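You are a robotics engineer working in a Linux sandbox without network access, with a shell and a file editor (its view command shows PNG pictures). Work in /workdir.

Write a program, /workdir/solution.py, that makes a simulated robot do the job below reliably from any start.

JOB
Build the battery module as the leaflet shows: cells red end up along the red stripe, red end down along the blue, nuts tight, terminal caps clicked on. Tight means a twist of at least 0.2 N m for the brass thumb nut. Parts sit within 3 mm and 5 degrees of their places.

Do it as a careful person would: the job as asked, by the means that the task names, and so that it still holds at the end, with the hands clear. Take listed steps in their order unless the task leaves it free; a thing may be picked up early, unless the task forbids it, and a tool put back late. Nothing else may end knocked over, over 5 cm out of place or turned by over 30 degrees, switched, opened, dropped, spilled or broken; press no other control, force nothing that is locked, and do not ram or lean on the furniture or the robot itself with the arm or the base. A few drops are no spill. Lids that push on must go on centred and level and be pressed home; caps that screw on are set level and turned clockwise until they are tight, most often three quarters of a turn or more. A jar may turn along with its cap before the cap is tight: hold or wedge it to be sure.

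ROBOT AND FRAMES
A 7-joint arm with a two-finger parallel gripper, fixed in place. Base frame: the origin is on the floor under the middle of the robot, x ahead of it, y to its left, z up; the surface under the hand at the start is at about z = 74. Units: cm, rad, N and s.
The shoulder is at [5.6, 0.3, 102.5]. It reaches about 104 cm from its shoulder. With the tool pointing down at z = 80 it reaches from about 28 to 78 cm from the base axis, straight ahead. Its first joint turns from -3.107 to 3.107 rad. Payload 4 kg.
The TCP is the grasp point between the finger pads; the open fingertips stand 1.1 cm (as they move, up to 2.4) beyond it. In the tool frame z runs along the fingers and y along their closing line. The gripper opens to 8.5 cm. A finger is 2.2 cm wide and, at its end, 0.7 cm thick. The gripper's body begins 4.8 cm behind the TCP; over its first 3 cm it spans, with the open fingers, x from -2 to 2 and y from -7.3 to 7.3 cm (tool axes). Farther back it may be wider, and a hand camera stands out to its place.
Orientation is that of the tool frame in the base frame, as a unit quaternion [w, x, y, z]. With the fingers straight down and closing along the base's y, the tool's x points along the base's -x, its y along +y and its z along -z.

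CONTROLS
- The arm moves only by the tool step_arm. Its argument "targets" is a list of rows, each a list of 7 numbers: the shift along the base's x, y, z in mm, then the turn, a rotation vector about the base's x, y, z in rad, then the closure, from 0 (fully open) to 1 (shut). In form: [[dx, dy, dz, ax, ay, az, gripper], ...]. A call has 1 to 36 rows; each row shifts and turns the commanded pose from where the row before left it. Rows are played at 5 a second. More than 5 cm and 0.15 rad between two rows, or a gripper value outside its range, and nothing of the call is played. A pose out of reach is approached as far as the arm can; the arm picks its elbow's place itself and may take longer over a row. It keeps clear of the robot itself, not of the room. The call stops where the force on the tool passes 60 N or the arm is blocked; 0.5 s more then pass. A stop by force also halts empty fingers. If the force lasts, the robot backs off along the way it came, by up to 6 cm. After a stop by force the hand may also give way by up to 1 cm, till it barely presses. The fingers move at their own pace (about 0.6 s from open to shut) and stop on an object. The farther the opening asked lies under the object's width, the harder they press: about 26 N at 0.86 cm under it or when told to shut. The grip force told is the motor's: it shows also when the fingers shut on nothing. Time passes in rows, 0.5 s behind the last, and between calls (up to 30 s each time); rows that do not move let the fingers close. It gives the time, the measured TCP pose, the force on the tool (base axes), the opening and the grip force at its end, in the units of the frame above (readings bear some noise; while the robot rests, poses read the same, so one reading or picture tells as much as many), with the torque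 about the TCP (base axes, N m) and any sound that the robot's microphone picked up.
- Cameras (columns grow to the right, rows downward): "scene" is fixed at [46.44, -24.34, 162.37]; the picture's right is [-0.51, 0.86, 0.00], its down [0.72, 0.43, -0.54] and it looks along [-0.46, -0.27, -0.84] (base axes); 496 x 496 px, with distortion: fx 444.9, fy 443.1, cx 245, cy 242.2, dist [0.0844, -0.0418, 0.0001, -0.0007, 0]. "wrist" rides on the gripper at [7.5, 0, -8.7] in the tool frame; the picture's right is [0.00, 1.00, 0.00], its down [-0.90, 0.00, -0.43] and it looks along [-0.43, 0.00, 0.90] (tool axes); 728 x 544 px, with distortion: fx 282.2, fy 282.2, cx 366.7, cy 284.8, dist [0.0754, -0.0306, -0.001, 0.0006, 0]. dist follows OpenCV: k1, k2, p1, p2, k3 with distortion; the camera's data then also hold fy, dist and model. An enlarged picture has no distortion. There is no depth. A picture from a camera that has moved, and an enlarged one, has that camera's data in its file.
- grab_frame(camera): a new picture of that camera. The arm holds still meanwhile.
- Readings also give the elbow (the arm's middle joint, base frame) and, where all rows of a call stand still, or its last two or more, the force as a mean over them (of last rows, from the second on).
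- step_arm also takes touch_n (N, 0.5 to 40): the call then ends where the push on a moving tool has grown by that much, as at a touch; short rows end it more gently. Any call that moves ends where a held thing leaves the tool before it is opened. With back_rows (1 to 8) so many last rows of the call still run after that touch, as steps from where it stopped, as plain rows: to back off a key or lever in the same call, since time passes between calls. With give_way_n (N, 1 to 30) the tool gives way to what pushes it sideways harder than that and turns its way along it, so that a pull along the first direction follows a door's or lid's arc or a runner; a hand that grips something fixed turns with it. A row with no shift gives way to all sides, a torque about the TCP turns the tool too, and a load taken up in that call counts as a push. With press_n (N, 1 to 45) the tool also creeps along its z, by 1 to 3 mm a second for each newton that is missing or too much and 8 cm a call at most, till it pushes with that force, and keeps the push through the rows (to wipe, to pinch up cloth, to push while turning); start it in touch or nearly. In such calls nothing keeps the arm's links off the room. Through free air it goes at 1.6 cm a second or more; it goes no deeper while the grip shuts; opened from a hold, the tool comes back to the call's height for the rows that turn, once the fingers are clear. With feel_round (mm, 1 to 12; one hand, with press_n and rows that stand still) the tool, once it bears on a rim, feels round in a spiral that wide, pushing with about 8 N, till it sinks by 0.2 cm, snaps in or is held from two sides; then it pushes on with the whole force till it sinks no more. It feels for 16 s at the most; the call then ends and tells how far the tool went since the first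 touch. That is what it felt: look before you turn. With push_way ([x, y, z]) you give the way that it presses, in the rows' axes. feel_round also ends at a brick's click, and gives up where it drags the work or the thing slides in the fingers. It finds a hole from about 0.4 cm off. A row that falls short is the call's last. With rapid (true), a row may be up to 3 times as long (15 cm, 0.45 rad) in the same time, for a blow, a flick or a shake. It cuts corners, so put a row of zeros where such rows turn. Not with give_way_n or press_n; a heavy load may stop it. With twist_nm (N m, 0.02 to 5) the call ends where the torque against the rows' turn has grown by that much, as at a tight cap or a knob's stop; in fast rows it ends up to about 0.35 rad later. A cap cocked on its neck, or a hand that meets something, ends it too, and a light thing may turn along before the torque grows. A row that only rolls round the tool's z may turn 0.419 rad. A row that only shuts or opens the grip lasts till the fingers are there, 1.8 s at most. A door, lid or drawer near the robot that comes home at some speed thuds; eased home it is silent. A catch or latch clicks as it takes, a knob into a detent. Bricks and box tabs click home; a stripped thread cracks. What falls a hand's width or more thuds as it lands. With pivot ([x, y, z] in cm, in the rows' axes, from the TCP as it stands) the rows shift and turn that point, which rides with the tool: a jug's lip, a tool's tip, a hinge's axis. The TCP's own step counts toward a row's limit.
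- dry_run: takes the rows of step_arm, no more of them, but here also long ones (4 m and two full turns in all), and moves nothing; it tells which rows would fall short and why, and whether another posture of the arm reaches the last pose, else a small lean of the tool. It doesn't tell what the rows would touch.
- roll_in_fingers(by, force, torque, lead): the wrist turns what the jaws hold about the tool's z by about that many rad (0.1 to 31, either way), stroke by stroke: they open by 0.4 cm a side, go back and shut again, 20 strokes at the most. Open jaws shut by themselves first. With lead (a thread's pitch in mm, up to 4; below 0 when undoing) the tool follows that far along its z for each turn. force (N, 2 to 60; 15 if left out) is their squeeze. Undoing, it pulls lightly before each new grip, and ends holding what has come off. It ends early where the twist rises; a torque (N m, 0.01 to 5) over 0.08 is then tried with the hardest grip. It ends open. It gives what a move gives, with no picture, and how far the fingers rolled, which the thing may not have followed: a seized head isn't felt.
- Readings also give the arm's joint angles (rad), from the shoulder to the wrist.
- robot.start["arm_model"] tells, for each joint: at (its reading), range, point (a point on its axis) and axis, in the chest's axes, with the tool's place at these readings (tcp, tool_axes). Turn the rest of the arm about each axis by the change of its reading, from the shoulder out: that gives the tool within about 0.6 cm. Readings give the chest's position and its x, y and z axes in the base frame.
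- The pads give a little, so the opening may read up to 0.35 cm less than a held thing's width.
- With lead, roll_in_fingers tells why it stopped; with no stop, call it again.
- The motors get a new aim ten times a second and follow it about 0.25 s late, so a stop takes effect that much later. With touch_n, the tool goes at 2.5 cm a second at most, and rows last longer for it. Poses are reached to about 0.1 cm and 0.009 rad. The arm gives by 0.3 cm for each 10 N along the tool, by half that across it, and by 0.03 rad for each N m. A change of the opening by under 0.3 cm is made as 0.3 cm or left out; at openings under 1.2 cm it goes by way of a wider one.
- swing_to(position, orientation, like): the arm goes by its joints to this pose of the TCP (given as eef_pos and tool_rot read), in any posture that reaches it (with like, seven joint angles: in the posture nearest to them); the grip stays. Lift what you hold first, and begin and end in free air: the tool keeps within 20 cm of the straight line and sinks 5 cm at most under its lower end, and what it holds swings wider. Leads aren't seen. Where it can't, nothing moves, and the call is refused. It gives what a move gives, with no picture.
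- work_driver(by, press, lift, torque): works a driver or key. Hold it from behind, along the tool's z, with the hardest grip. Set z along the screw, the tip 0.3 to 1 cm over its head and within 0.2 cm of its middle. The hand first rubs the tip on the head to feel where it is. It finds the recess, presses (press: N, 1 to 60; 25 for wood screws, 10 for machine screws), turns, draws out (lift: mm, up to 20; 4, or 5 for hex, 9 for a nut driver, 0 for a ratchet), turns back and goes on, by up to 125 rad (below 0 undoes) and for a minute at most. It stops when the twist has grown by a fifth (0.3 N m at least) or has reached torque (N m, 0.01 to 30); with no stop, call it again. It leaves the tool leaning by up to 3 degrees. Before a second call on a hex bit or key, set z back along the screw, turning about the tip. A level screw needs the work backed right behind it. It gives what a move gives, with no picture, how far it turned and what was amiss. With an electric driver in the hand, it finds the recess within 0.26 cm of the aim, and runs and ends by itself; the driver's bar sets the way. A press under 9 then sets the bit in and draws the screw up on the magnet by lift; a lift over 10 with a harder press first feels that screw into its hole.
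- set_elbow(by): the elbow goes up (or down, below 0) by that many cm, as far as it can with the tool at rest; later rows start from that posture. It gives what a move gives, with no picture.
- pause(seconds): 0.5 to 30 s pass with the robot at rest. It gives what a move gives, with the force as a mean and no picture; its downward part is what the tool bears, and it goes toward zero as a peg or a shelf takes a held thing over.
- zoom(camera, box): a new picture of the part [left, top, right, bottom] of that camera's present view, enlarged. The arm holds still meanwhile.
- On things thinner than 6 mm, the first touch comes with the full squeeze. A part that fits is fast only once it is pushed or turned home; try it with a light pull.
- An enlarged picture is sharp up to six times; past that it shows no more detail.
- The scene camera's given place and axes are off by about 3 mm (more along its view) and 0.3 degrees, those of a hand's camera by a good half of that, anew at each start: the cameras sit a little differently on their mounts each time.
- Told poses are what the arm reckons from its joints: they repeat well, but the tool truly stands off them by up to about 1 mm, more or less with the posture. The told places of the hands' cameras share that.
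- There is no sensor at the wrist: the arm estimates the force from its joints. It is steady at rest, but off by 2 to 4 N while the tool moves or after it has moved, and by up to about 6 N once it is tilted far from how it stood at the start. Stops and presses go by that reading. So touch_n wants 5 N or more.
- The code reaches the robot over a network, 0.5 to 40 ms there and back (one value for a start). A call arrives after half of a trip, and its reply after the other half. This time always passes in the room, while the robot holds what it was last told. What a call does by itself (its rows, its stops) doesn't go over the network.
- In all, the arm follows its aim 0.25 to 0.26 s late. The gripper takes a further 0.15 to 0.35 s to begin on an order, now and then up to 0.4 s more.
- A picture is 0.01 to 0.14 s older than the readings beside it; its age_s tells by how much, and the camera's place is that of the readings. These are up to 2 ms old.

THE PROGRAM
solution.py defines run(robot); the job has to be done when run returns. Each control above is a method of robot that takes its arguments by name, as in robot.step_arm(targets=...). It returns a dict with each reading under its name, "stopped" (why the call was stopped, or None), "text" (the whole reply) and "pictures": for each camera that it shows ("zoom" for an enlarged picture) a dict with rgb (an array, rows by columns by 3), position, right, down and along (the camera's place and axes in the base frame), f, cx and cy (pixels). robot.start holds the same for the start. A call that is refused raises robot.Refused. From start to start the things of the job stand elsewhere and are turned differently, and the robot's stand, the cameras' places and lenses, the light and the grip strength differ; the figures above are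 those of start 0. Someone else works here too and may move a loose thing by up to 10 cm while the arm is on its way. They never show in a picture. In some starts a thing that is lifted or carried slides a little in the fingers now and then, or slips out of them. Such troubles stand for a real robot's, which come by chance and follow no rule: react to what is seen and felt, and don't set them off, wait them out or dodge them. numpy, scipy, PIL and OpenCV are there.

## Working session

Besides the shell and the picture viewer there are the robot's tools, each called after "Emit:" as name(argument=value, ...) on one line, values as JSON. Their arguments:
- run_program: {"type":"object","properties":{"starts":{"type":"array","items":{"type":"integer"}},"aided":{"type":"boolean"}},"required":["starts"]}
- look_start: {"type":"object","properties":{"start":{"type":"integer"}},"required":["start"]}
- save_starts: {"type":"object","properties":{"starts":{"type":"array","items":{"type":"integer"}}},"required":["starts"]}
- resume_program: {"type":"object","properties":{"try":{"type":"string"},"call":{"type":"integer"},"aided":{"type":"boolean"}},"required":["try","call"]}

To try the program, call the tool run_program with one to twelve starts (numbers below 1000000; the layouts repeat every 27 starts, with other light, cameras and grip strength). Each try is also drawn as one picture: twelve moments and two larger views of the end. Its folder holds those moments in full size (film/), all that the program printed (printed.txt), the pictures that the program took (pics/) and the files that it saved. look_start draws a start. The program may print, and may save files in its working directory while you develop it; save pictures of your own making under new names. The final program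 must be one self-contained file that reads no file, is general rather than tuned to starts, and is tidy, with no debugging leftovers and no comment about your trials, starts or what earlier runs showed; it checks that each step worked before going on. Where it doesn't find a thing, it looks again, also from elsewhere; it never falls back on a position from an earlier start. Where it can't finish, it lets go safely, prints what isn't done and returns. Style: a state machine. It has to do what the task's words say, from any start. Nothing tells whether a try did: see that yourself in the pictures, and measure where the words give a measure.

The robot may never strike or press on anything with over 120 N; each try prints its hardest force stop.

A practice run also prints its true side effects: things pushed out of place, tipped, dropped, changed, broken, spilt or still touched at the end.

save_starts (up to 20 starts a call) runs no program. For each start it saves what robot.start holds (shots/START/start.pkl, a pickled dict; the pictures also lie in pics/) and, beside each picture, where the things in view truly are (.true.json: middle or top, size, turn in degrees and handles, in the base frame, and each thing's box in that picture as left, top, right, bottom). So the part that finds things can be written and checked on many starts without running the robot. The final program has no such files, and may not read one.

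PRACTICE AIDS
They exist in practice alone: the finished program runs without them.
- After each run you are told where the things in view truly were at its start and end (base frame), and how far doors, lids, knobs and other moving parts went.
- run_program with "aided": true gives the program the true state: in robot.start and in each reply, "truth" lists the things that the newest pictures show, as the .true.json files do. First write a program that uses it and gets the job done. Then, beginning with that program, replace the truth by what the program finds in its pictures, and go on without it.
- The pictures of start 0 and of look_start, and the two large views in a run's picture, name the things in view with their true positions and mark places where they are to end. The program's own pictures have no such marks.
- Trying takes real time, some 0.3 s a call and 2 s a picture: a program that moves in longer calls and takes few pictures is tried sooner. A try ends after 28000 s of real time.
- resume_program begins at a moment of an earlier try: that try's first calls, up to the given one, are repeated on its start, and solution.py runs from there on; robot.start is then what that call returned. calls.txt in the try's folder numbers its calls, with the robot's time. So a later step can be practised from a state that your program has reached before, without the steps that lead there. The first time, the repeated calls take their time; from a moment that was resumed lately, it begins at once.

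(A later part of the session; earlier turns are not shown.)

```bash
cd /workdir && cat src/60_plan.py
```

```text
# ---------------------------------------------------------------- grips

@dataclass(frozen=True)
class Hold:
    """How an upright part is taken."""
    centre: tuple           # the point of the part that comes between the pads
    lowest: float           # how far down the fingertips may go, from the part's underside
    width: float
    is_round: bool
    lift: float = 3.5       # how far it has to rise straight up


HOLDS = {
    'base': Hold((0, 0, 2.6), 1.5, 6.2, False, 0.5),
    'cooler': Hold((0, 0, 1.6), 0.6, 1.6, False),
    'cell': Hold((0, 0, 5.8), 4.95, 1.8, True, 7.2),
    'frame': Hold((0, 0, 2.2), 1.25, 1.7, True),
    'bar': Hold((2.6, 0, 1.1), 0.5, 1.2, True),
    'clamp': Hold((0, 0, 0.45), 0.1, 5.4, False),
    'nut': Hold((0, 0, 0.9), 0.25, 2.6, True),
    'red cap': Hold((0, 0, 0.9), 0.25, 1.5, True),
    'black cap': Hold((0, 0, 0.9), 0.25, 1.5, True),
}


@dataclass(frozen=True)
class Handle:
    """Two opposite sides of a part that the pads can take, however it lies."""
    low: tuple              # corners of the area of contact, drawn midway between the two sides
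    high: tuple
    width: float
    across: tuple = ()      # the closing direction; without one, any at right angles to the part's z
    floor: float = -99.0    # height on the part that the fingertips have to stay above
    fall: float = 0.0       # how far they may stand beyond the side on which the part is to be set down

    def points(self, pitch):
        counts = np.maximum(np.ceil(np.subtract(self.high, self.low) / pitch), 1)
        return self.low + lattice(*((np.arange(n) + 0.5) / n for n in counts)) * np.subtract(self.high, self.low)

    def closings(self, down):
        """The closing directions that are about level when gravity points this way."""
        angles = np.arctan2(down[1], down[0]) + YAWS
        round_about = np.c_[np.cos(angles), np.sin(angles), 0 * angles]
        ways = np.outer((1, -1), self.across) if self.across else round_about
        return ways[np.abs(ways @ down) < 0.65]


HANDLES = {
    'cooler': (Handle((-4.8, 0, 0.1), (4.8, 0, 2.5), 1.6, (0, 1, 0)),
               Handle((-4.8, -0.6, 1.3), (4.8, 0.6, 1.3), 2.6, (0, 0, 1))),
    'cell': (Handle((0, 0, 0), (0, 0, CELL_LENGTH), 1.8),
             Handle((-0.3, -0.3, 3.25), (0.3, 0.3, 3.25), CELL_LENGTH, (0, 0, 1))),
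    'frame': (Handle((0, 0, 1.1), (0, 0, 3.1), 1.7, floor=1.0), Handle((-8, 0, 0), (8, 0, 0.9), 6.0, (0, 1, 0))),
    'bar': (Handle((2.6, 0, 0.4), (2.6, 0, 1.5), 1.2, floor=0.35),
            Handle((-5, 0, 0), (5, 0, 0.3), 1.55, (0, 1, 0), fall=0.4)),
    'clamp': (Handle((-8, 0, 0), (8, 0, 0.8), 5.4, (0, 1, 0)),),
    'nut': (Handle((0, 0, 0.5), (0, 0, 1.3), 2.6, fall=0.3),
            Handle((-0.6, -0.6, 0.7), (0.6, 0.6, 0.7), 1.4, (0, 0, 1))),
    **dict.fromkeys(('red cap', 'black cap'), (Handle((0, 0, 0), (0, 0, 1.35), 1.5, fall=0.4),
                                               Handle((-0.4, -0.4, 0.75), (0.4, 0.4, 0.75), 1.5, (0, 0, 1), fall=0.2))),
}
YAWS = np.arange(24) * np.pi / 12
TILTS = np.radians([0, 18, -18, 35, -35, 45, -45, 55, -55])
ROUND_SIDE = None
WRIST_SKIN = (palm_solids() + wrist_solids()).skin(1.6)
WRIST_CORNERS = np.vstack((palm_solids() + wrist_solids()).hulls())


@dataclass
class Grip:
    tool: np.ndarray        # where the tool goes to take the part
    in_hand: np.ndarray     # the part's pose in the tool's frame once it is held
    centre: np.ndarray      # the point between the pads, in the part's frame
    side: np.ndarray        # the part's direction that is to point down when it is let go
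    width: float
    lift: float
    cost: float
    spare: float = 0.0      # how much wider than that the part is before the fingers turn it straight
    opening: float = 0.0
    way: np.ndarray = field(default_factory=UP.copy)    # the hand comes from this direction and leaves in it


@functools.lru_cache(maxsize=None)
def hand_skin(opening):
    return finger_solids(opening).skin(0.45), np.vstack([knuckle_solids(opening).skin(1.1), WRIST_SKIN])


def upright_grips(thing, tilts=(0, 0.1, -0.1, 0.2, -0.2, 0.33, -0.33, 0.47, 0.6)):
    """Grips from above on a standing part, leaning more or less."""
    hold = HOLDS[thing.name]
    flip = RED_END_DOWN if thing.name == 'cell' and thing.pose[2, 2] < 0 else UPRIGHT
    centre = np.array(hold.centre, float)

    def tool(yaw, tilt, roll):
        axes = pointing_down(yaw, tilt, roll)
        tip_height = hold.lowest + 1.1 * abs(np.sin(tilt)) + (hold.width / 2 + 0.3) * abs(np.sin(roll))
        beyond = (centre[2] - tip_height) / -axes[2, 2]
        return flip @ pose(centre + axes[:, 2] * (beyond - tip_depth(hold.width)), axes)

    rolls = [0] if hold.is_round else [roll for roll in np.arange(-3, 4) / 10 if abs(roll) * hold.width < 0.7]
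    return [Grip(thing.pose @ tool(yaw, tilt, roll), inverse(tool(yaw, tilt, 0)), carry(flip, centre), -flip[:3, 2],
                 hold.width, hold.lift, 4 * abs(tilt) + 0.3 * (tilt < 0) + 12 * abs(roll))
            for tilt in tilts for roll in rolls for yaw in (YAWS if hold.is_round else (0, np.pi))]


def attitudes(name, upright=True):
    """Groups of the sides with which a part can be set down: first the right one, then one new grip from it, then two.

    A flat part that lies upside down is leant on its end, to fall the right way.
    """
    if name == 'cooler':
        return [-UP], [(1, 0, 0), (-1, 0, 0)], [(0, 1, 0), (0, -1, 0), UP]
    if KINDS[name].span:
        return [-UP], [(0.966, 0, -0.259), (-0.966, 0, -0.259)], [UP]
    return ([-UP], [ROUND_SIDE], [UP])[::1 if upright else -1]


def facing(sides, direction):
    """Of these sides of a part, the one that lies nearest to a direction."""
    return max((unit(direction * (1, 1, 0) if side is ROUND_SIDE else side) for side in sides), key=direction.dot)


def fingertip_places(handle, axes, floors):
    """Places for the fingertips on a handle, drawn back behind each floor (a normal and a distance along it)."""
    tips = handle.points(1.4)
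    offsets = lattice((-0.6, 0, 0.6), 0, (0.4, 1.0)) if len(tips) < 3 else [UP]
    tips = (tips[:, None] + offsets @ axes.T).reshape(-1, 3)
    for normal, limit in floors * 6:
        corner = np.abs(normal @ axes[:, :2]) @ (1.1, handle.width / 2 + 0.5)
        back = normal - (normal @ axes[:, 1]) * axes[:, 1]
        tips -= np.outer(np.maximum(tips @ normal + corner + 0.16 - limit, 0), back / max(back @ back, 0.1))
    return tips


def pinches(thing, sides):
    """Grips on a part in any attitude with which it can be set down on one of these sides."""
    shape, down, grips = thing.kind.shape, -thing.pose[2, :3], []
    for handle in HANDLES[thing.name]:
        contact = handle.points(0.1)
        for y, tilt in itertools.product(handle.closings(down), TILTS):
            z = turn(y * tilt) @ unit(down - (down @ y) * y)
            axes, side = np.column_stack([np.cross(y, z), y, z]), facing(sides, z)
            if side @ z < 0.55 or abs(side @ y) > 0.3:
                continue
            underside = (shape.skin @ side).max()
            floors = [(side, underside + handle.fall), (-UP, -handle.floor), (down, (shape.skin @ down).max())]
            leaning = 1.5 * (angle_between(z, down) ** 2 + angle_between(z, side) ** 2) + 5 * abs(y @ down)
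            for tip in fingertip_places(handle, axes, floors):
                tool = pose(tip - z * tip_depth(handle.width), axes)
                beside, _, ahead = ((contact - tip) @ axes).T
                inside = np.minimum(1.1 - np.abs(beside), np.minimum(-ahead, 2.5 + ahead))
                touched = contact[inside > 0]
                if len(touched) < 4 or (carry(tool, WRIST_CORNERS) @ side).max() > underside - 0.4:
                    continue
                fall = max(0.0, tip @ side + 1.1 * abs(side @ axes[:, 0]) - underside)
                looseness = 0.5 / min(np.ptp(touched, axis=0).max(), 2.0) + 0.3 / inside.max()
                lever = distance(touched.mean(0), thing.kind.middle)
                grips.append(Grip(thing.pose @ tool, inverse(tool), touched.mean(0), side, handle.width,
                                  max(HOLDS[thing.name].lift, 5.0), leaning + looseness + 2 * fall + 0.12 * lever))
    return grips


def last_resorts(thing):
    """Grips that set a part down as it lies. Those on a round part may be skew: the fingers then turn it straight."""
    grips = pinches(thing, [-levelled(thing.kind, thing.pose)[2, :3]])
    for grip, angle in itertools.product(grips, [0.0] if thing.kind.span else (0.0, 0.35, -0.35, 0.7, -0.7)):
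        pivot = pose(carry(thing.pose, grip.centre))
        tool = pivot @ at(yaw=angle) @ inverse(pivot) @ grip.tool
        beside, across, _ = carry(inverse(tool), thing.skin).T
        spare = np.ptp(across[np.abs(beside) < 1.3]) - grip.width if angle else 0.0
        yield replace(grip, tool=tool, spare=max(spare, 0.0), cost=grip.cost + 3 * abs(angle))


# ---------------------------------------------------------------- plans

RAKE_OPENING = 6.0
RAKE_GAP = 0.5              # between the fingers and the plate as they come down behind it


@dataclass
class Plan:
    thing: Thing
    grip: Grip
    goal: np.ndarray        # where the part is to go: in the base's frame if it is mounted
    mounts: bool
    cost: float


def supposing(thing, T, test):
    """The outcome of a test with the thing imagined set down at another pose."""
    present = thing.pose, thing.askew
    thing.pose, thing.askew = T, False
    try:
        return test()
    finally:
        thing.pose, thing.askew = present


def hand_room(tool, opening, solids, own=Solids()):
    """Least gap between the hand and the table or the solids. Its upper part wants more, also from its own load."""
    fingers, upper = (carry(tool, points) for points in hand_skin(round(opening, 1)))
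    if fingers[:, 2].min() < TABLE + 0.05:
        return -1.0
    return min(solids.gap(fingers, 2.0).min(), (solids + own).gap(upper, 2.4).min() - 0.4,
               upper[:, 2].min() - TABLE - 0.2)


def crowding(room):
    return np.inf if room < 0.08 else 0.5 / (room + 0.15)


def way_out(thing, grip, others):
    """Cost and direction of the better way to an askew part and back: from above, or along the fingers."""
    options = []
    for way, penalty in ((UP, 0.0), (-grip.tool[:3, 2], 0.3)):
        shifts = np.outer((0.8, 1.6, 3.0, 5.0), way)
        room = min(hand_room(shifted(grip.tool, shift), grip.opening, others) for shift in shifts)
        clash = max(0.0, -others.gap(thing.skin + shifts[:, None]).min())
        options.append((crowding(room) + 6 * clash + penalty, way))
    return min(options, key=lambda option: option[0])


class Planner:
    def __init__(self, world, arm):
        self.world, self.arm = world, arm
        self.shunned = []           # tool poses at which the present step has gone wrong
        self.visited = []           # places from which the camera has looked closely in this step
        self.track = Solids()       # the room that is kept free for sliding the base

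    def overhang(self, tool):
        return self.world.ground.overhang(carry(tool, WRIST_CORNERS))

    def effort(self, tool, rise):
        """Cost of coming down to a tool pose from so far above."""
        failures = sum(distance(T[:2, 3], tool[:2, 3]) < 1.5 and lean_between(T, tool) < 0.15 for T in self.shunned)
        return max(strain(tool), strain(shifted(tool, UP * rise))) + 0.7 * failures + self.overhang(tool)

    # ---- taking and mounting

    def usable(self, thing, grips):
        """The grips that the arm can take without touching anything else, with their costs; the likeliest first."""
        others = self.world.solids(but=[thing])
        for grip in grips:
            grip.cost += self.effort(grip.tool, grip.lift)
        for grip in sorted((grip for grip in grips if np.isfinite(grip.cost)), key=lambda grip: grip.cost):
            options = []
            for play, penalty in ((1.4, 0.0), (0.7, 0.5)):
                opening = grip.width + grip.spare + play
                tool = shifted(grip.tool, grip.tool[:3, 2] * min(0.0, tip_depth(grip.width) - tip_depth(opening)))
                options.append((crowding(hand_room(tool, opening, others, thing.solids)) + penalty, opening))
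                if options[0][0] < 0.8:
                    break
            cost, grip.opening = min(options)
            if thing.askew and np.isfinite(cost):
                detour, grip.way = way_out(thing, grip, others)
                cost += detour
            if np.isfinite(cost):
                hidden = others.crossed(carry(thing.pose, thing.kind.shape.edges[::6, :3]), carry(grip.tool, CAMERA))
                yield grip, grip.cost + cost + 2.0 * hidden.mean() ** 2

    def ease(self, thing, grips):
        """Cost of the likeliest of these grips; infinite if none can be taken."""
        return next((cost for _, cost in self.usable(thing, grips)), np.inf)

    def mount(self, thing, step):
        """The best grip and seat for mounting a part that stands the right way up, or None."""
        base = self.world.one('base')
        others = self.world.solids(but=[thing])
        costs, best = {}, None
        for grip, cost in self.usable(thing, upright_grips(thing)):
            if best and grip.cost + 0.4 > best.cost:
                break
            cost += 0.1 * lean_between(grip.tool, self.arm.pose)
            for seat in step.seats(thing):
                tool = base.pose @ seat @ inverse(grip.in_hand)
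                key = np.round(tool, 2).tobytes()
                if key not in costs:
                    costs[key] = (self.effort(tool, SAFE_HEIGHT - 0.7 - step.place[2])
                                  + step.preference(inverse(base.pose) @ tool))
                    if np.isfinite(costs[key]):
                        costs[key] += crowding(hand_room(tool, grip.width + 0.5, others))
                total = cost + costs[key]
                if np.isfinite(total) and (best is None or total < best.cost):
                    best = Plan(thing, grip, seat, True, total)
        return best

    # ---- setting down

    def free_spots(self, thing, others):
        """Places on the bare table, well within reach, with room round them; the best first."""
        ground = self.world.ground
        spots, room = ground.bare_spots(thing.solids)
        if not len(spots):
            return
        room = np.minimum(room, others.gap(spots + 0.2 * UP, 14.0))
        merit = (np.minimum(room, thing.kind.radius + 10) + 0.3 * np.minimum(ground.margin(spots), 18)
                 - 0.1 * np.linalg.norm(spots - thing.middle, axis=1))
        reach = np.linalg.norm(spots[:, :2] - SHOULDER[:2], axis=1)
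        merit[(room < min(thing.kind.radius, 4.0) + 2.5) | (reach < 36) | (reach > 64)] = -np.inf
        while np.isfinite(merit.max()):
            spot = spots[np.argmax(merit)]
            merit[np.linalg.norm(spots - spot, axis=1) < 5] = -np.inf
            yield spot

    def placings(self, thing, grip):
        """Poses in which a part that is held with this grip can be let go on the table, with their costs."""
        others, skin = self.world.solids(but=[thing]) + self.track, thing.kind.shape.skin
        level = turn(shortest_turn(grip.in_hand[:3, :3] @ grip.side, UP)) @ grip.in_hand[:3, :3]
        tips = carry(inverse(grip.in_hand), hand_skin(round(grip.width, 1))[0])
        height = max((skin @ grip.side).max(), (tips @ grip.side).max() + 0.1)
        for spot in itertools.islice(self.free_spots(thing, others), 14):
            options = []
            for yaw in bearing_of(spot) + YAWS:
                axes = pointing_down(yaw) @ level
                part = pose(spot + UP * height - axes @ skin.mean(0) * (1, 1, 0), axes)
                tool = part @ inverse(grip.in_hand)
                if self.overhang(tool) < 1:
                    options.append((self.effort(tool, 8) + 0.15 * lean_between(tool, grip.tool), tool, part))
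            clear = ((part, effort) for effort, tool, part in sorted(options, key=lambda option: option[0])
                     if effort < 3 and others.gap(carry(part, skin)).min() > 1.5
                     and hand_room(tool, grip.width + 1.0, others) > 0.3)
            yield from itertools.islice(clear, 0, 12, 3)

    def relocate(self, thing, grips, follow_up=lambda: 0.0):
        """A plan that takes a part with one of these grips and sets it down elsewhere, or None.

        follow_up gives the cost of going on with the part from the place that it is imagined at.
        """
        options = [(grip, cost + 0.1 * lean_between(grip.tool, self.arm.pose))
                   for grip, cost in itertools.islice(self.usable(thing, grips), 12)]
        for grip, cost in sorted(options, key=lambda option: option[1])[:3]:
            plans = (Plan(thing, grip, goal, False, cost + effort + 5 + supposing(thing, goal, follow_up))
                     for goal, effort in itertools.islice(self.placings(thing, grip), 16))
            plans = list(itertools.islice((plan for plan in plans if np.isfinite(plan.cost)), 5))
            if plans:
                return min(plans, key=lambda plan: plan.cost)
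        return None

    def righting(self, thing, upright, follow_up=lambda: 0.0):
        """A plan that sets a part down the right way up, else as few grips away from that as it can, or None."""
        for sides in attitudes(thing.name, upright):
            plan = self.relocate(thing, pinches(thing, sides), follow_up)
            if plan:
                return plan

            def follow_up(better=sides):
                return self.ease(thing, pinches(thing, better))
        return self.relocate(thing, list(last_resorts(thing))) if thing.askew else None

    def setting_aside(self, held, grip, upright):
        """A plan that sets the held part down in the best attitude that its grip allows, or None."""
        along = grip.in_hand[2, :3]
        for side in [facing(sides, along) for sides in attitudes(held.name, upright)] + [along]:
            if side @ along > 0.5:
                for goal, effort in self.placings(held, replace(grip, side=side)):
                    return Plan(held, replace(grip, side=side), goal, False, effort)
        return None

    # ---- bringing things within reach

    def raking(self, plate):
        """Tool poses that hook the fingertips behind a far plate and draw it within reach, or None."""
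        away = unit(plate.pose[:3, 1] * (1, 1, 0)) * np.sign(plate.pose[:3, 1] @ outward(plate.middle))
        rack = self.world.one('rack')
        others, obstacles = self.world.solids(but=[plate]), self.world.solids(but=[plate, rack])
        draws = []
        for draw in np.arange(1.0, 12.0):
            nearer = shifted(plate.pose, -away * draw)
            falls_off = rack and plate.pose[2, 3] > TABLE + 0.6 and (rack.middle - nearer[:3, 3]) @ away > 6
            if falls_off or obstacles.gap(carry(nearer, border(17.6, 5.4, 0.6, 0.6)[0])).min() < 0.5:
                break
            ease = supposing(plate, nearer, lambda: self.ease(plate, upright_grips(plate)))
            draws.append((max(ease, 1.2), draw if np.isfinite(ease) else -draw))
        for tilt in np.arange(0.3, 1.15, 0.05) if draws else ():
            axes = pointing_down(np.arctan2(away[1], away[0]), tilt)
            corner = plate.pose[:3, 3] + away * (2.7 + 0.65 * np.tan(tilt) + RAKE_GAP) + UP * 0.15
            hook = pose(corner - axes @ (-1.1, 0, tip_depth(RAKE_OPENING)), axes)
            if max(strain(hook), strain(shifted(hook, UP * 4))) < 0.6 and hand_room(hook, RAKE_OPENING, others) > 0.1:
                return hook, shifted(hook, -away * (abs(min(draws)[1]) + RAKE_GAP))
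        return None

    def site_ok(self, T):
        """Whether all steps can be done on a base that stands there."""
        posts = carry(T, [(POST_X, 0, 0), (-POST_X, 0, 0)])
        sockets = carry(T, [(x, y, 0) for x, y in SOCKETS])
        if max(map(reach_of, posts)) > 69.6 or max(map(reach_of, sockets)) > 68.4 or reach_of(T[:3, 3]) < 40:
            return False
        swept = np.vstack([circle(*post[:2], TABLE + 19.5, 10.7, 24) for post in posts])
        return all(leaflet.solids.gap(swept).min() > 1.0 for leaflet in self.world.all('leaflet'))

    def new_site(self, base):
        """Grip and goal for sliding the base to where it can be worked on, and the parts in its way; or None.

        It is too heavy to be lifted at arm's length.
        """
        world, away = self.world, outward(base.middle)
        stands = sum((thing.solids for thing in world.things if thing.name in ('tray', 'rack')), Solids())
        loose = [thing for thing in world.things if thing.name in HANDLES and stands.gap(thing.skin).min() > 0.5]
        fixed, rim = world.solids(but=[base] + loose), border(19.6, 10.0, (0.15, 1.2), 0.6)[0]
        moves = sorted(itertools.product(np.arange(-12, 30), np.arange(-30, 31), np.arange(-10, 11) * 0.15),
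                       key=lambda move: np.hypot(move[0], move[1]) + 9 * abs(move[2]))
        goals = (shifted(base.pose @ at(yaw=spin), aside * np.cross(UP, away) - inward * away)
                 for inward, aside, spin in moves)
        goals = (goal for goal in goals if self.site_ok(shifted(goal, 0.6 * outward(goal[:3, 3])))
                 and world.ground.margin(carry(goal, rim)).min() > 5 and fixed.gap(carry(goal, rim)).min() > 1.6)
        grips = [grip for grip, _ in self.usable(base, upright_grips(base, tilts=(0, 0.1, -0.1, 0.2, 0.3)))]
        options = []
        for rank, goal in enumerate(itertools.islice(goals, 600)):
            way = line(base.pose, goal, 1.0)
            grip = next((grip for grip in grips[:6]
                         if all(np.isfinite(strain(T @ inverse(grip.in_hand), STRETCH + 1)) for T in way)), None)
            if grip and fixed.gap(np.vstack([carry(T, rim) for T in way]), 1.0).min() > 0.5:
                track = Solids(np.array(way) @ base.kind.shape.solids.poses[0], [(9.8, 5.0, 0.6)] * len(way), [0] * len(way))
                track.halves[-1] += 1.0
                blockers = [thing for thing in loose if track.gap(thing.skin).min() < 0.5]
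                options.append((len(blockers) + rank / 600, grip, goal, track, blockers))
                if not blockers:
                    break
        return min(options, key=lambda option: option[0])[1:] if options else None

    # ---- moving and looking

    def vantage(self, points, but=()):
        """The tool pose from which the camera sees these points best, and otherwise than before."""
        middle, blockers, solids = points.mean(0), self.world.solids(but), self.world.solids()
        back = 7.0 + 1.2 * np.linalg.norm(points - middle, axis=1).max()
        options = []
        for yaw, tilt, more in itertools.product(bearing_of(middle) + YAWS[::2], (-0.2, 0.25, 0.6, 0.9), (0, 5, 12)):
            axes = pointing_down(yaw, tilt)
            tool = within_reach(pose(middle - axes @ (3, 0, back + more), axes))
            sight = middle - carry(tool, CAMERA)
            alike = sum(max(0.0, 1 - angle_between(sight, middle - eye)) for eye in self.visited
                        if distance(middle, eye) < 2 * np.linalg.norm(sight))
            options.append((self.effort(tool, 0) + 0.06 * np.linalg.norm(sight) + 1.5 * alike + 0.4 * abs(tilt - 0.4)
                            + 3 * max(0.0, angle_between(sight, axes @ (-0.3, 0, 1)) - 0.3)
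                            + 0.1 * lean_between(tool, self.arm.pose)
                            + 3 * blockers.crossed(points, middle - sight).mean(), tool))
        for cost, tool in sorted(options, key=lambda option: option[0]):
            if np.isfinite(cost) and hand_room(tool, FULL_OPENING, solids) > 1.5:
                self.visited.append(carry(tool, CAMERA))
                return tool
        raise Setback('there is no place to look from')

    def way(self, start, goal, opening, load):
        """Poses that lead from start to goal above the things on the table; load is held, in the tool's frame."""
        others = self.world.solids(but=[self.world.held])
        points = np.vstack([*hand_skin(round(opening, 1)), load])[::2]

        def room(poses):
            return others.gap(np.vstack([carry(T, points) for T in poses]), 1.5).min()

        def raised(T, height, inward):
            T = shifted(T, UP * max(0.0, TABLE + height - carry(T, points)[:, 2].min()))
            return within_reach(shifted(T, -inward * outward(T[:3, 3])))

        wanted = min(0.8, room([start]), room([goal])) - 0.1
        short = distance(start[:3, 3], goal[:3, 3]) < 6 and lean_between(start, goal) < 0.45
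        detours = [(0, 0)] * int(short) + [(8.3, 0), (SAFE_HEIGHT, 0), (SAFE_HEIGHT, 8), (15, 8), (15, 16), (28, 20)]
        options = []
        for height, inward in detours:
            corners = [start, raised(start, height, 0), raised(start, height, inward),
                       raised(goal, height, inward), raised(goal, height, 0), goal]
            legs = [sweep(a, b) for a, b in zip(corners, corners[1:]) if np.abs(a - b).max() > 1e-3]
            poses = sum(legs, []) or [goal]
            options.append((room([T for a, b in zip([start] + poses, poses) for T in line(a, b, 1.5)]), poses))
            if options[-1][0] >= wanted:
                return poses
        return max(options, key=lambda option: option[0])[1]
```

```bash
cd /workdir && sed -n 1,360p src/70_job.py
```

```text
# ---------------------------------------------------------------- the leaflet's steps

@dataclass(frozen=True)
class Step:
    label: str
    name: str
    place: tuple            # of the middle of the part's underside, in the base's frame
    entry: float            # how far above its seat the part first meets the module
    yaw: float = 0.0
    red_up: bool = True
    copper: bool = False
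    tightens: bool = False  # the nut is on its post already
    onward: float = 0.0     # the way along the base's x in which the row of cells grows

    def seats(self, thing):
        """The poses, in the base's frame, in which the part is rightly seated."""
        span = thing.kind.span
        yaws = YAWS if not span else [self.yaw] if self.name == 'bar' else [0, np.pi]
        return [at(*self.place, yaw) @ (UPRIGHT if self.red_up else RED_END_DOWN) for yaw in yaws]

    def preference(self, tool):
        """Extra cost of a tool pose in the base's frame."""
        if self.name == 'nut':
            return np.inf if tool[2, 2] > -0.9995 else 0.5 * (1 - tool[0, 0] * np.sign(self.place[0]))
        if self.name in ('frame', 'bar'):
            return 0.6 * abs(tool[0, 0])
        return 3.0 * abs(tool[0, 1]) + 0.8 * (1 - self.onward * tool[0, 0]) if self.name == 'cell' else 0.0


def leaflet_steps(base):
    """The steps in the leaflet's order.

    Both nuts are run down before either is tightened: a lone tight nut would tip the clamp plate.
    """
    outward = np.sign(base[:2, 0] @ (base[:2, 3] - SHOULDER[:2])) or 1
    row = list(enumerate((x * outward for x in (-3.9, -1.3, 1.3, 3.9)), 1))
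    return [Step('cooling plate', 'cooler', (0, 0, 3.6), 0.9),
            *(Step(f'cell {n} on the blue side', 'cell', (x, 1.8, 1.5), 2.1, red_up=False, onward=outward)
              for n, x in row),
            *(Step(f'cell {n} on the red side', 'cell', (x, -1.8, 1.5), 2.1, onward=outward) for n, x in row),
            Step('upper frame', 'frame', (0, 0, 7.0), 3.0),
            Step('copper bus bar', 'bar', (0, 1.8, 8.0), 0.2, yaw=np.pi, copper=True),
            Step('nickel bus bar', 'bar', (0, -1.8, 8.0), 0.2),
            Step('clamp plate', 'clamp', (0, 0, 8.3), 2.3),
            Step('first nut', 'nut', (POST_X, 0, 9.1), 0.9),
            Step('second nut', 'nut', (-POST_X, 0, 9.1), 0.9),
            Step('tightening of the second nut', 'nut', (-POST_X, 0, 9.05), 0.9, tightens=True),
            Step('tightening of the first nut', 'nut', (POST_X, 0, 9.05), 0.9, tightens=True),
            Step('red cap', 'red cap', (2.6, -1.8, 9.55), 1.0),
            Step('black cap', 'black cap', (-2.6, 1.8, 9.55), 1.0)]


# ---------------------------------------------------------------- the state machine

COPPER_WARMTH = 0.35
NUT_TWIST = 0.32            # N m
LEAST_TWIST = 0.26
RUN_DOWN = 27.0             # turn that takes a nut from the start of its thread to just above the plate
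PATIENCE = 200              # states that one step may take; a setback counts as ten


class Job:
    """Each state is a method that returns the next state."""

    def __init__(self, robot):
        self.robot = robot
        self.arm = Arm(robot)
        self.eye = Eye(robot, self.arm)
        self.world = World()
        self.planner = Planner(self.world, self.arm)
        scene = View(robot.start['pictures']['scene'])
        self.world.ground.update(scene, Solids())
        self.bearing = bearing_of(scene.on_plane(scene.centre[None], TABLE)[0])
        self.reset()

    def reset(self):
        self.steps = leaflet_steps(np.eye(4))
        self.ready = False          # the base stands well and the camera is calibrated
        self.plan = None
        self.in_hand = None         # pose of the held part in the tool's frame
        self.site = None            # pose of the module as seen from where the hand is
        self.misses = 0             # tries at seating the held part
        self.lookouts = iter(())    # poses from which a stray part is yet to be sought
        self.patience = PATIENCE

    def run(self):
        state = self.survey
        while state:
            self.patience -= 1
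            try:
                state = state() if self.patience > 0 else self.give_up()
            except (Setback, self.robot.Refused) as setback:
                print(f'Setback in {state.__name__}: {setback}')
                self.patience -= 10
                self.planner.shunned.append(self.arm.pose)
                state = self.recover

    @property
    def step(self):
        return self.steps[0]

    @property
    def base(self):
        if not self.world.one('base'):
            raise Setback('the base is not where it was')
        return self.world.one('base')

    # ---- moving and looking

    def carry_along(self):
        if self.world.held:
            self.world.held.pose = self.arm.pose @ self.in_hand

    def load(self):
        """Points on the held part, in the tool's frame."""
        return carry(self.in_hand, self.world.held.kind.shape.skin) if self.world.held else np.zeros((0, 3))

    def travel(self, goal):
        opening = max(self.arm.opening, FULL_OPENING * (1 - self.arm.closure))
        self.arm.follow(self.planner.way(self.arm.aim, goal, opening, self.load()))
        self.carry_along()

    def rise(self, height=SAFE_HEIGHT):
        """Goes straight up until the fingers and their load are at this height above the table."""
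        arm = self.arm
        lowest = carry(arm.aim, np.vstack([*finger_solids(arm.opening).hulls(), self.load()]))[:, 2].min()
        if lowest < TABLE + height:
            arm.follow([within_reach(T) for T in line(arm.aim, shifted(arm.aim, UP * (TABLE + height - lowest)))])
        self.carry_along()

    def withdraw(self, height=SAFE_HEIGHT):
        """Takes the empty hand up, opens it and looks down."""
        self.rise(height)
        if self.arm.wound:
            self.arm.unwind()
        self.arm.grip(FULL_OPENING)
        return self.look()

    def look(self):
        view = self.eye.wide()
        self.world.update(view)
        return view

    def look_from(self, tool):
        self.arm.ask_opening(FULL_OPENING)
        self.travel(tool)
        return self.look()

    def look_from_above(self, tool):
        """Takes a picture from above a tool pose, unless the hand is there already. Tells whether it did."""
        above = within_reach(shifted(tool, UP * max(5.0, TABLE + 10.8 - tool[2, 3])))
        while hand_room(above, FULL_OPENING, self.world.solids()) < 0.7 and above[2, 3] < TABLE + 25:
            above = within_reach(shifted(above, UP))
        if distance(above[:3, 3], self.arm.pose[:3, 3]) < 2.5 and lean_between(above, self.arm.pose) < 0.4:
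            return False
        self.look_from(above)
        return True

    def overviews(self):
        """Poses from which the table is seen, the likeliest first."""
        for reach, tilt, height, turns in ((44, 0.45, 34, (-0.33, 0.33)), (32, 0.2, 30, (0.3, -0.3)),
                                           (58, 0.4, 28, (-0.4, 0, 0.4)), (44, 0.4, 34, (0.8, -0.8, -1.3, 1.3))):
            for bearing in np.clip(self.bearing + np.array(turns), -3.0, 3.0):
                tool = pose(polar(reach, bearing, TABLE + height), pointing_down(bearing, tilt))
                if self.planner.overhang(tool) < 5:
                    yield tool

    def search(self, found, most=None):
        """Looks from one place after another until found() holds."""
        for tool in itertools.islice(self.overviews(), most):
            if found():
                break
            self.look_from(tool)
        return found()

    def locate_module(self, view):
        """Measures the module from where the hand is: the arm's reckoning is a little off in each posture."""
        fit = fit_edges(view, self.world.shape_of(self.base), self.base.pose,
                        np.array([0.08, 0.08, 0.04, 0.001, 0.001, 0.005]), self.world.surroundings(self.base))
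        self.site = fit.pose if fit.support > 0.45 else self.base.pose

    # ---- getting ready

    def survey(self):
        self.arm.grip(FULL_OPENING)
        self.arm.swing(pose(polar(44, self.bearing - 0.33, TABLE + 34), pointing_down(self.bearing - 0.33, 0.45)))
        self.search(lambda: not any(self.world.missing(name) for name in KINDS), most=4)
        if not self.search(lambda: self.world.one('base')):
            raise Setback('the base was not found')
        self.bearing = bearing_of(self.base.middle)
        return self.choose

    def move_base(self):
        """Slides the base to where the hand can stand upright over all of it. Parts in its way are moved first."""
        base, arm = self.base, self.arm
        site = self.planner.new_site(base)
        if site is None:
            self.look_from(self.planner.vantage(base.skin[::20], but=[base]))
            raise Setback('there is no free place for the base')
        grip, goal, self.planner.track, blockers = site
        if blockers:
            self.plan = next(filter(None, map(self.plan_for, blockers)), None)
            if self.plan is None:
                raise Setback('the way of the base cannot be cleared')
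            return self.approach
        if self.look_from_above(grip.tool):
            return self.choose
        self.reach_down(grip.tool, grip.opening, 1.5)
        self.squeeze(grip)
        try:
            arm.play([T @ inverse(grip.in_hand) for T in line(base.pose, goal, 0.8)])
            reached = arm.pose @ grip.in_hand
            base.pose, base.sharpness = at(*reached[:2, 3], TABLE, yaw_of(reached)), 0.0
        finally:
            arm.grip(grip.opening)
        self.withdraw()
        return self.choose

    def calibrate(self):
        """Finds how the camera truly sits, from three views of the base."""
        base, views = self.base, []
        for turned in (-1.3, 0.0, 1.3):
            yaw = bearing_of(base.middle) + turned
            self.travel(within_reach(pose(base.pose[:3, 3] + UP * 15.5, pointing_down(yaw))))
            if not self.world.confirm(self.eye.wide(), base):
                raise Setback('the base is not where it was')
            views.append(self.eye.close_up(np.vstack(base.solids.hulls())))
        for _ in range(2):
            fits = [fit_edges(view, base.kind.shape, base.pose, np.array([0.25, 0.25, 0.15, 0.004, 0.004, 0.02]),
                              self.world.surroundings(base)) for view in views]
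            if min(fit.support for fit in fits) < 0.5:
                raise Setback('the base was not seen well')
            correction, T = calibrate(views, fits)
            base.pose = at(*T[:2, 3], TABLE, yaw_of(T))
        self.eye.correction = correction
        for thing in self.world.things:
            thing.sharpness = 0.0
        self.steps, self.ready, self.planner.track = leaflet_steps(base.pose), True, Solids()
        return self.choose

    # ---- parts that have gone astray

    def lose(self, name, *hints):
        """Begins a search for a part that may lie anywhere and in any attitude, likeliest near the hints."""
        self.world.lose(name, hints)
        self.lookouts = self.hiding_places(hints)

    def hiding_places(self, hints):
        """Poses that look at the hints, over the whole table, and then in between the larger things."""
        for hint in hints[:1] * 2:
            yield self.planner.vantage(circle(*hint[:2, 3], TABLE + 1, 6.0, 12))
        yield from itertools.islice(self.overviews(), 2)
        shelters = [thing for name in ('base', 'tray', 'rack') for thing in self.world.all(name)]
        for thing in sorted(shelters, key=lambda thing: distance(thing.middle, (hints or [self.arm.pose])[0][:3, 3])):
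            for _ in range(4):
                yield self.planner.vantage(thing.skin[::20], but=self.world.things)

    def examine(self):
        """Looks closely at a part whose attitude is in doubt."""
        doubted = self.world.unsure()[0]
        self.look_from(self.planner.vantage(doubted.skin[::len(doubted.skin) // 40], but=[doubted]))
        for thing in self.world.unsure():
            if distance(thing.middle, doubted.middle) < 3:
                self.world.pinpoint(self.eye.close_up(np.vstack(thing.solids.hulls(1.0))), thing)
        return self.choose

    # ---- choosing a part and a grip

    def suitable(self):
        """The loose parts that could serve the present step."""
        things = self.world.all(self.step.name)
        return [thing for thing in things if thing.warmth > COPPER_WARMTH] if self.step.copper else things

    def turning(self, thing):
        """By how many quarter turns a part is off the attitude that the step needs; -1 for one that is askew."""
        return -1 if thing.askew else 1 - round(thing.pose[2, 2]) * (1 if self.step.red_up else -1)

    def plan_for(self, thing):
        """What to do next with this part: mount it, turn it, bring it nearer or take it out of the way."""
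        planner, step = self.planner, self.step

        def mounting():
            plan = planner.mount(thing, step)
            return plan.cost if plan else np.inf

        if not self.ready or thing not in self.suitable():
            standing = not thing.askew and abs(thing.pose[2, 2]) > 0.9
            return (standing and planner.relocate(thing, upright_grips(thing))) or planner.righting(thing, True)
        if self.turning(thing) == 0:
            plan = planner.mount(thing, step) or planner.relocate(thing, upright_grips(thing), mounting)
            if plan or thing.kind.span:
                return plan
        return planner.righting(thing, step.red_up, mounting)

    def best_plan(self):
        """The easiest plan for a part that is askew, else for one of those that need least turning."""
        things = sorted(self.suitable(), key=lambda thing: -self.world.solids(but=[thing]).gap(thing.middle + UP, 8.0))
        for turning in (-1, 0, 1, 2):
            plans = (self.plan_for(thing) for thing in things if self.turning(thing) == turning)
            plans = list(itertools.islice(filter(None, plans), 1 if turning else 3))
            if plans:
                return min(plans, key=lambda plan: plan.cost)
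        return None

    def choose(self):
        world = self.world
        if not self.steps:
            return self.finish
        if not self.search(lambda: world.one('base')):
            raise Setback('the base was not found')
        if self.mounted_part():
            return self.tighten if self.step.tightens else self.verify
        if world.unsure():
            return self.examine
        lookout = next(self.lookouts, None) if any(map(world.missing, world.astray)) else None
        if lookout is not None:
            self.look_from(lookout)
            return self.choose
        if not self.ready:
            return self.calibrate if self.planner.site_ok(self.base.pose) else self.move_base
        if not self.search(self.suitable):
            self.lose(self.step.name)
            raise Setback(f'the part for the {self.step.label} was not found')
        return self.choose if world.unsure() else self.choose_grip

    def choose_grip(self):
        self.plan = self.best_plan()
        if self.plan:
            return self.approach
        return self.rake if self.step.name == 'clamp' and not self.world.one('clamp').askew else self.make_room

    def make_room(self):
        """Plans to take away the nearest part that may be in the way."""
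        wanted = self.suitable()
        gaps = {other: min(other.solids.gap(thing.skin).min() for thing in wanted)
                for other in self.world.things if other.name in HANDLES and other not in wanted}
        blockers = [other for other in sorted(gaps, key=gaps.get) if gaps[other] < 3.5 or other.askew]
        self.plan = next(filter(None, map(self.plan_for, blockers)), None)
        if self.plan:
            return self.approach
        wanted[0].sure = False
        raise Setback(f'no grip was found for the {self.step.label}')

    def rake(self):
        """Draws the clamp plate along its rest until it is within reach."""
        plate, arm = self.world.one('clamp'), self.arm
        raking = self.planner.raking(plate)
        if raking is None:
            return self.make_room
        hook, end = raking
        if self.look_from_above(hook):
            return self.choose
        self.reach_down(hook, RAKE_OPENING)
        arm.feel(end, 15)
        way = (arm.pose[:3, 3] - hook[:3, 3]) * (1, 1, 0)
        plate.pose, plate.sharpness = shifted(plate.pose, way - RAKE_GAP * unit(way)), 0.0
        arm.go(shifted(arm.aim, -RAKE_GAP * unit(way)))
        self.withdraw(8.5)
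```

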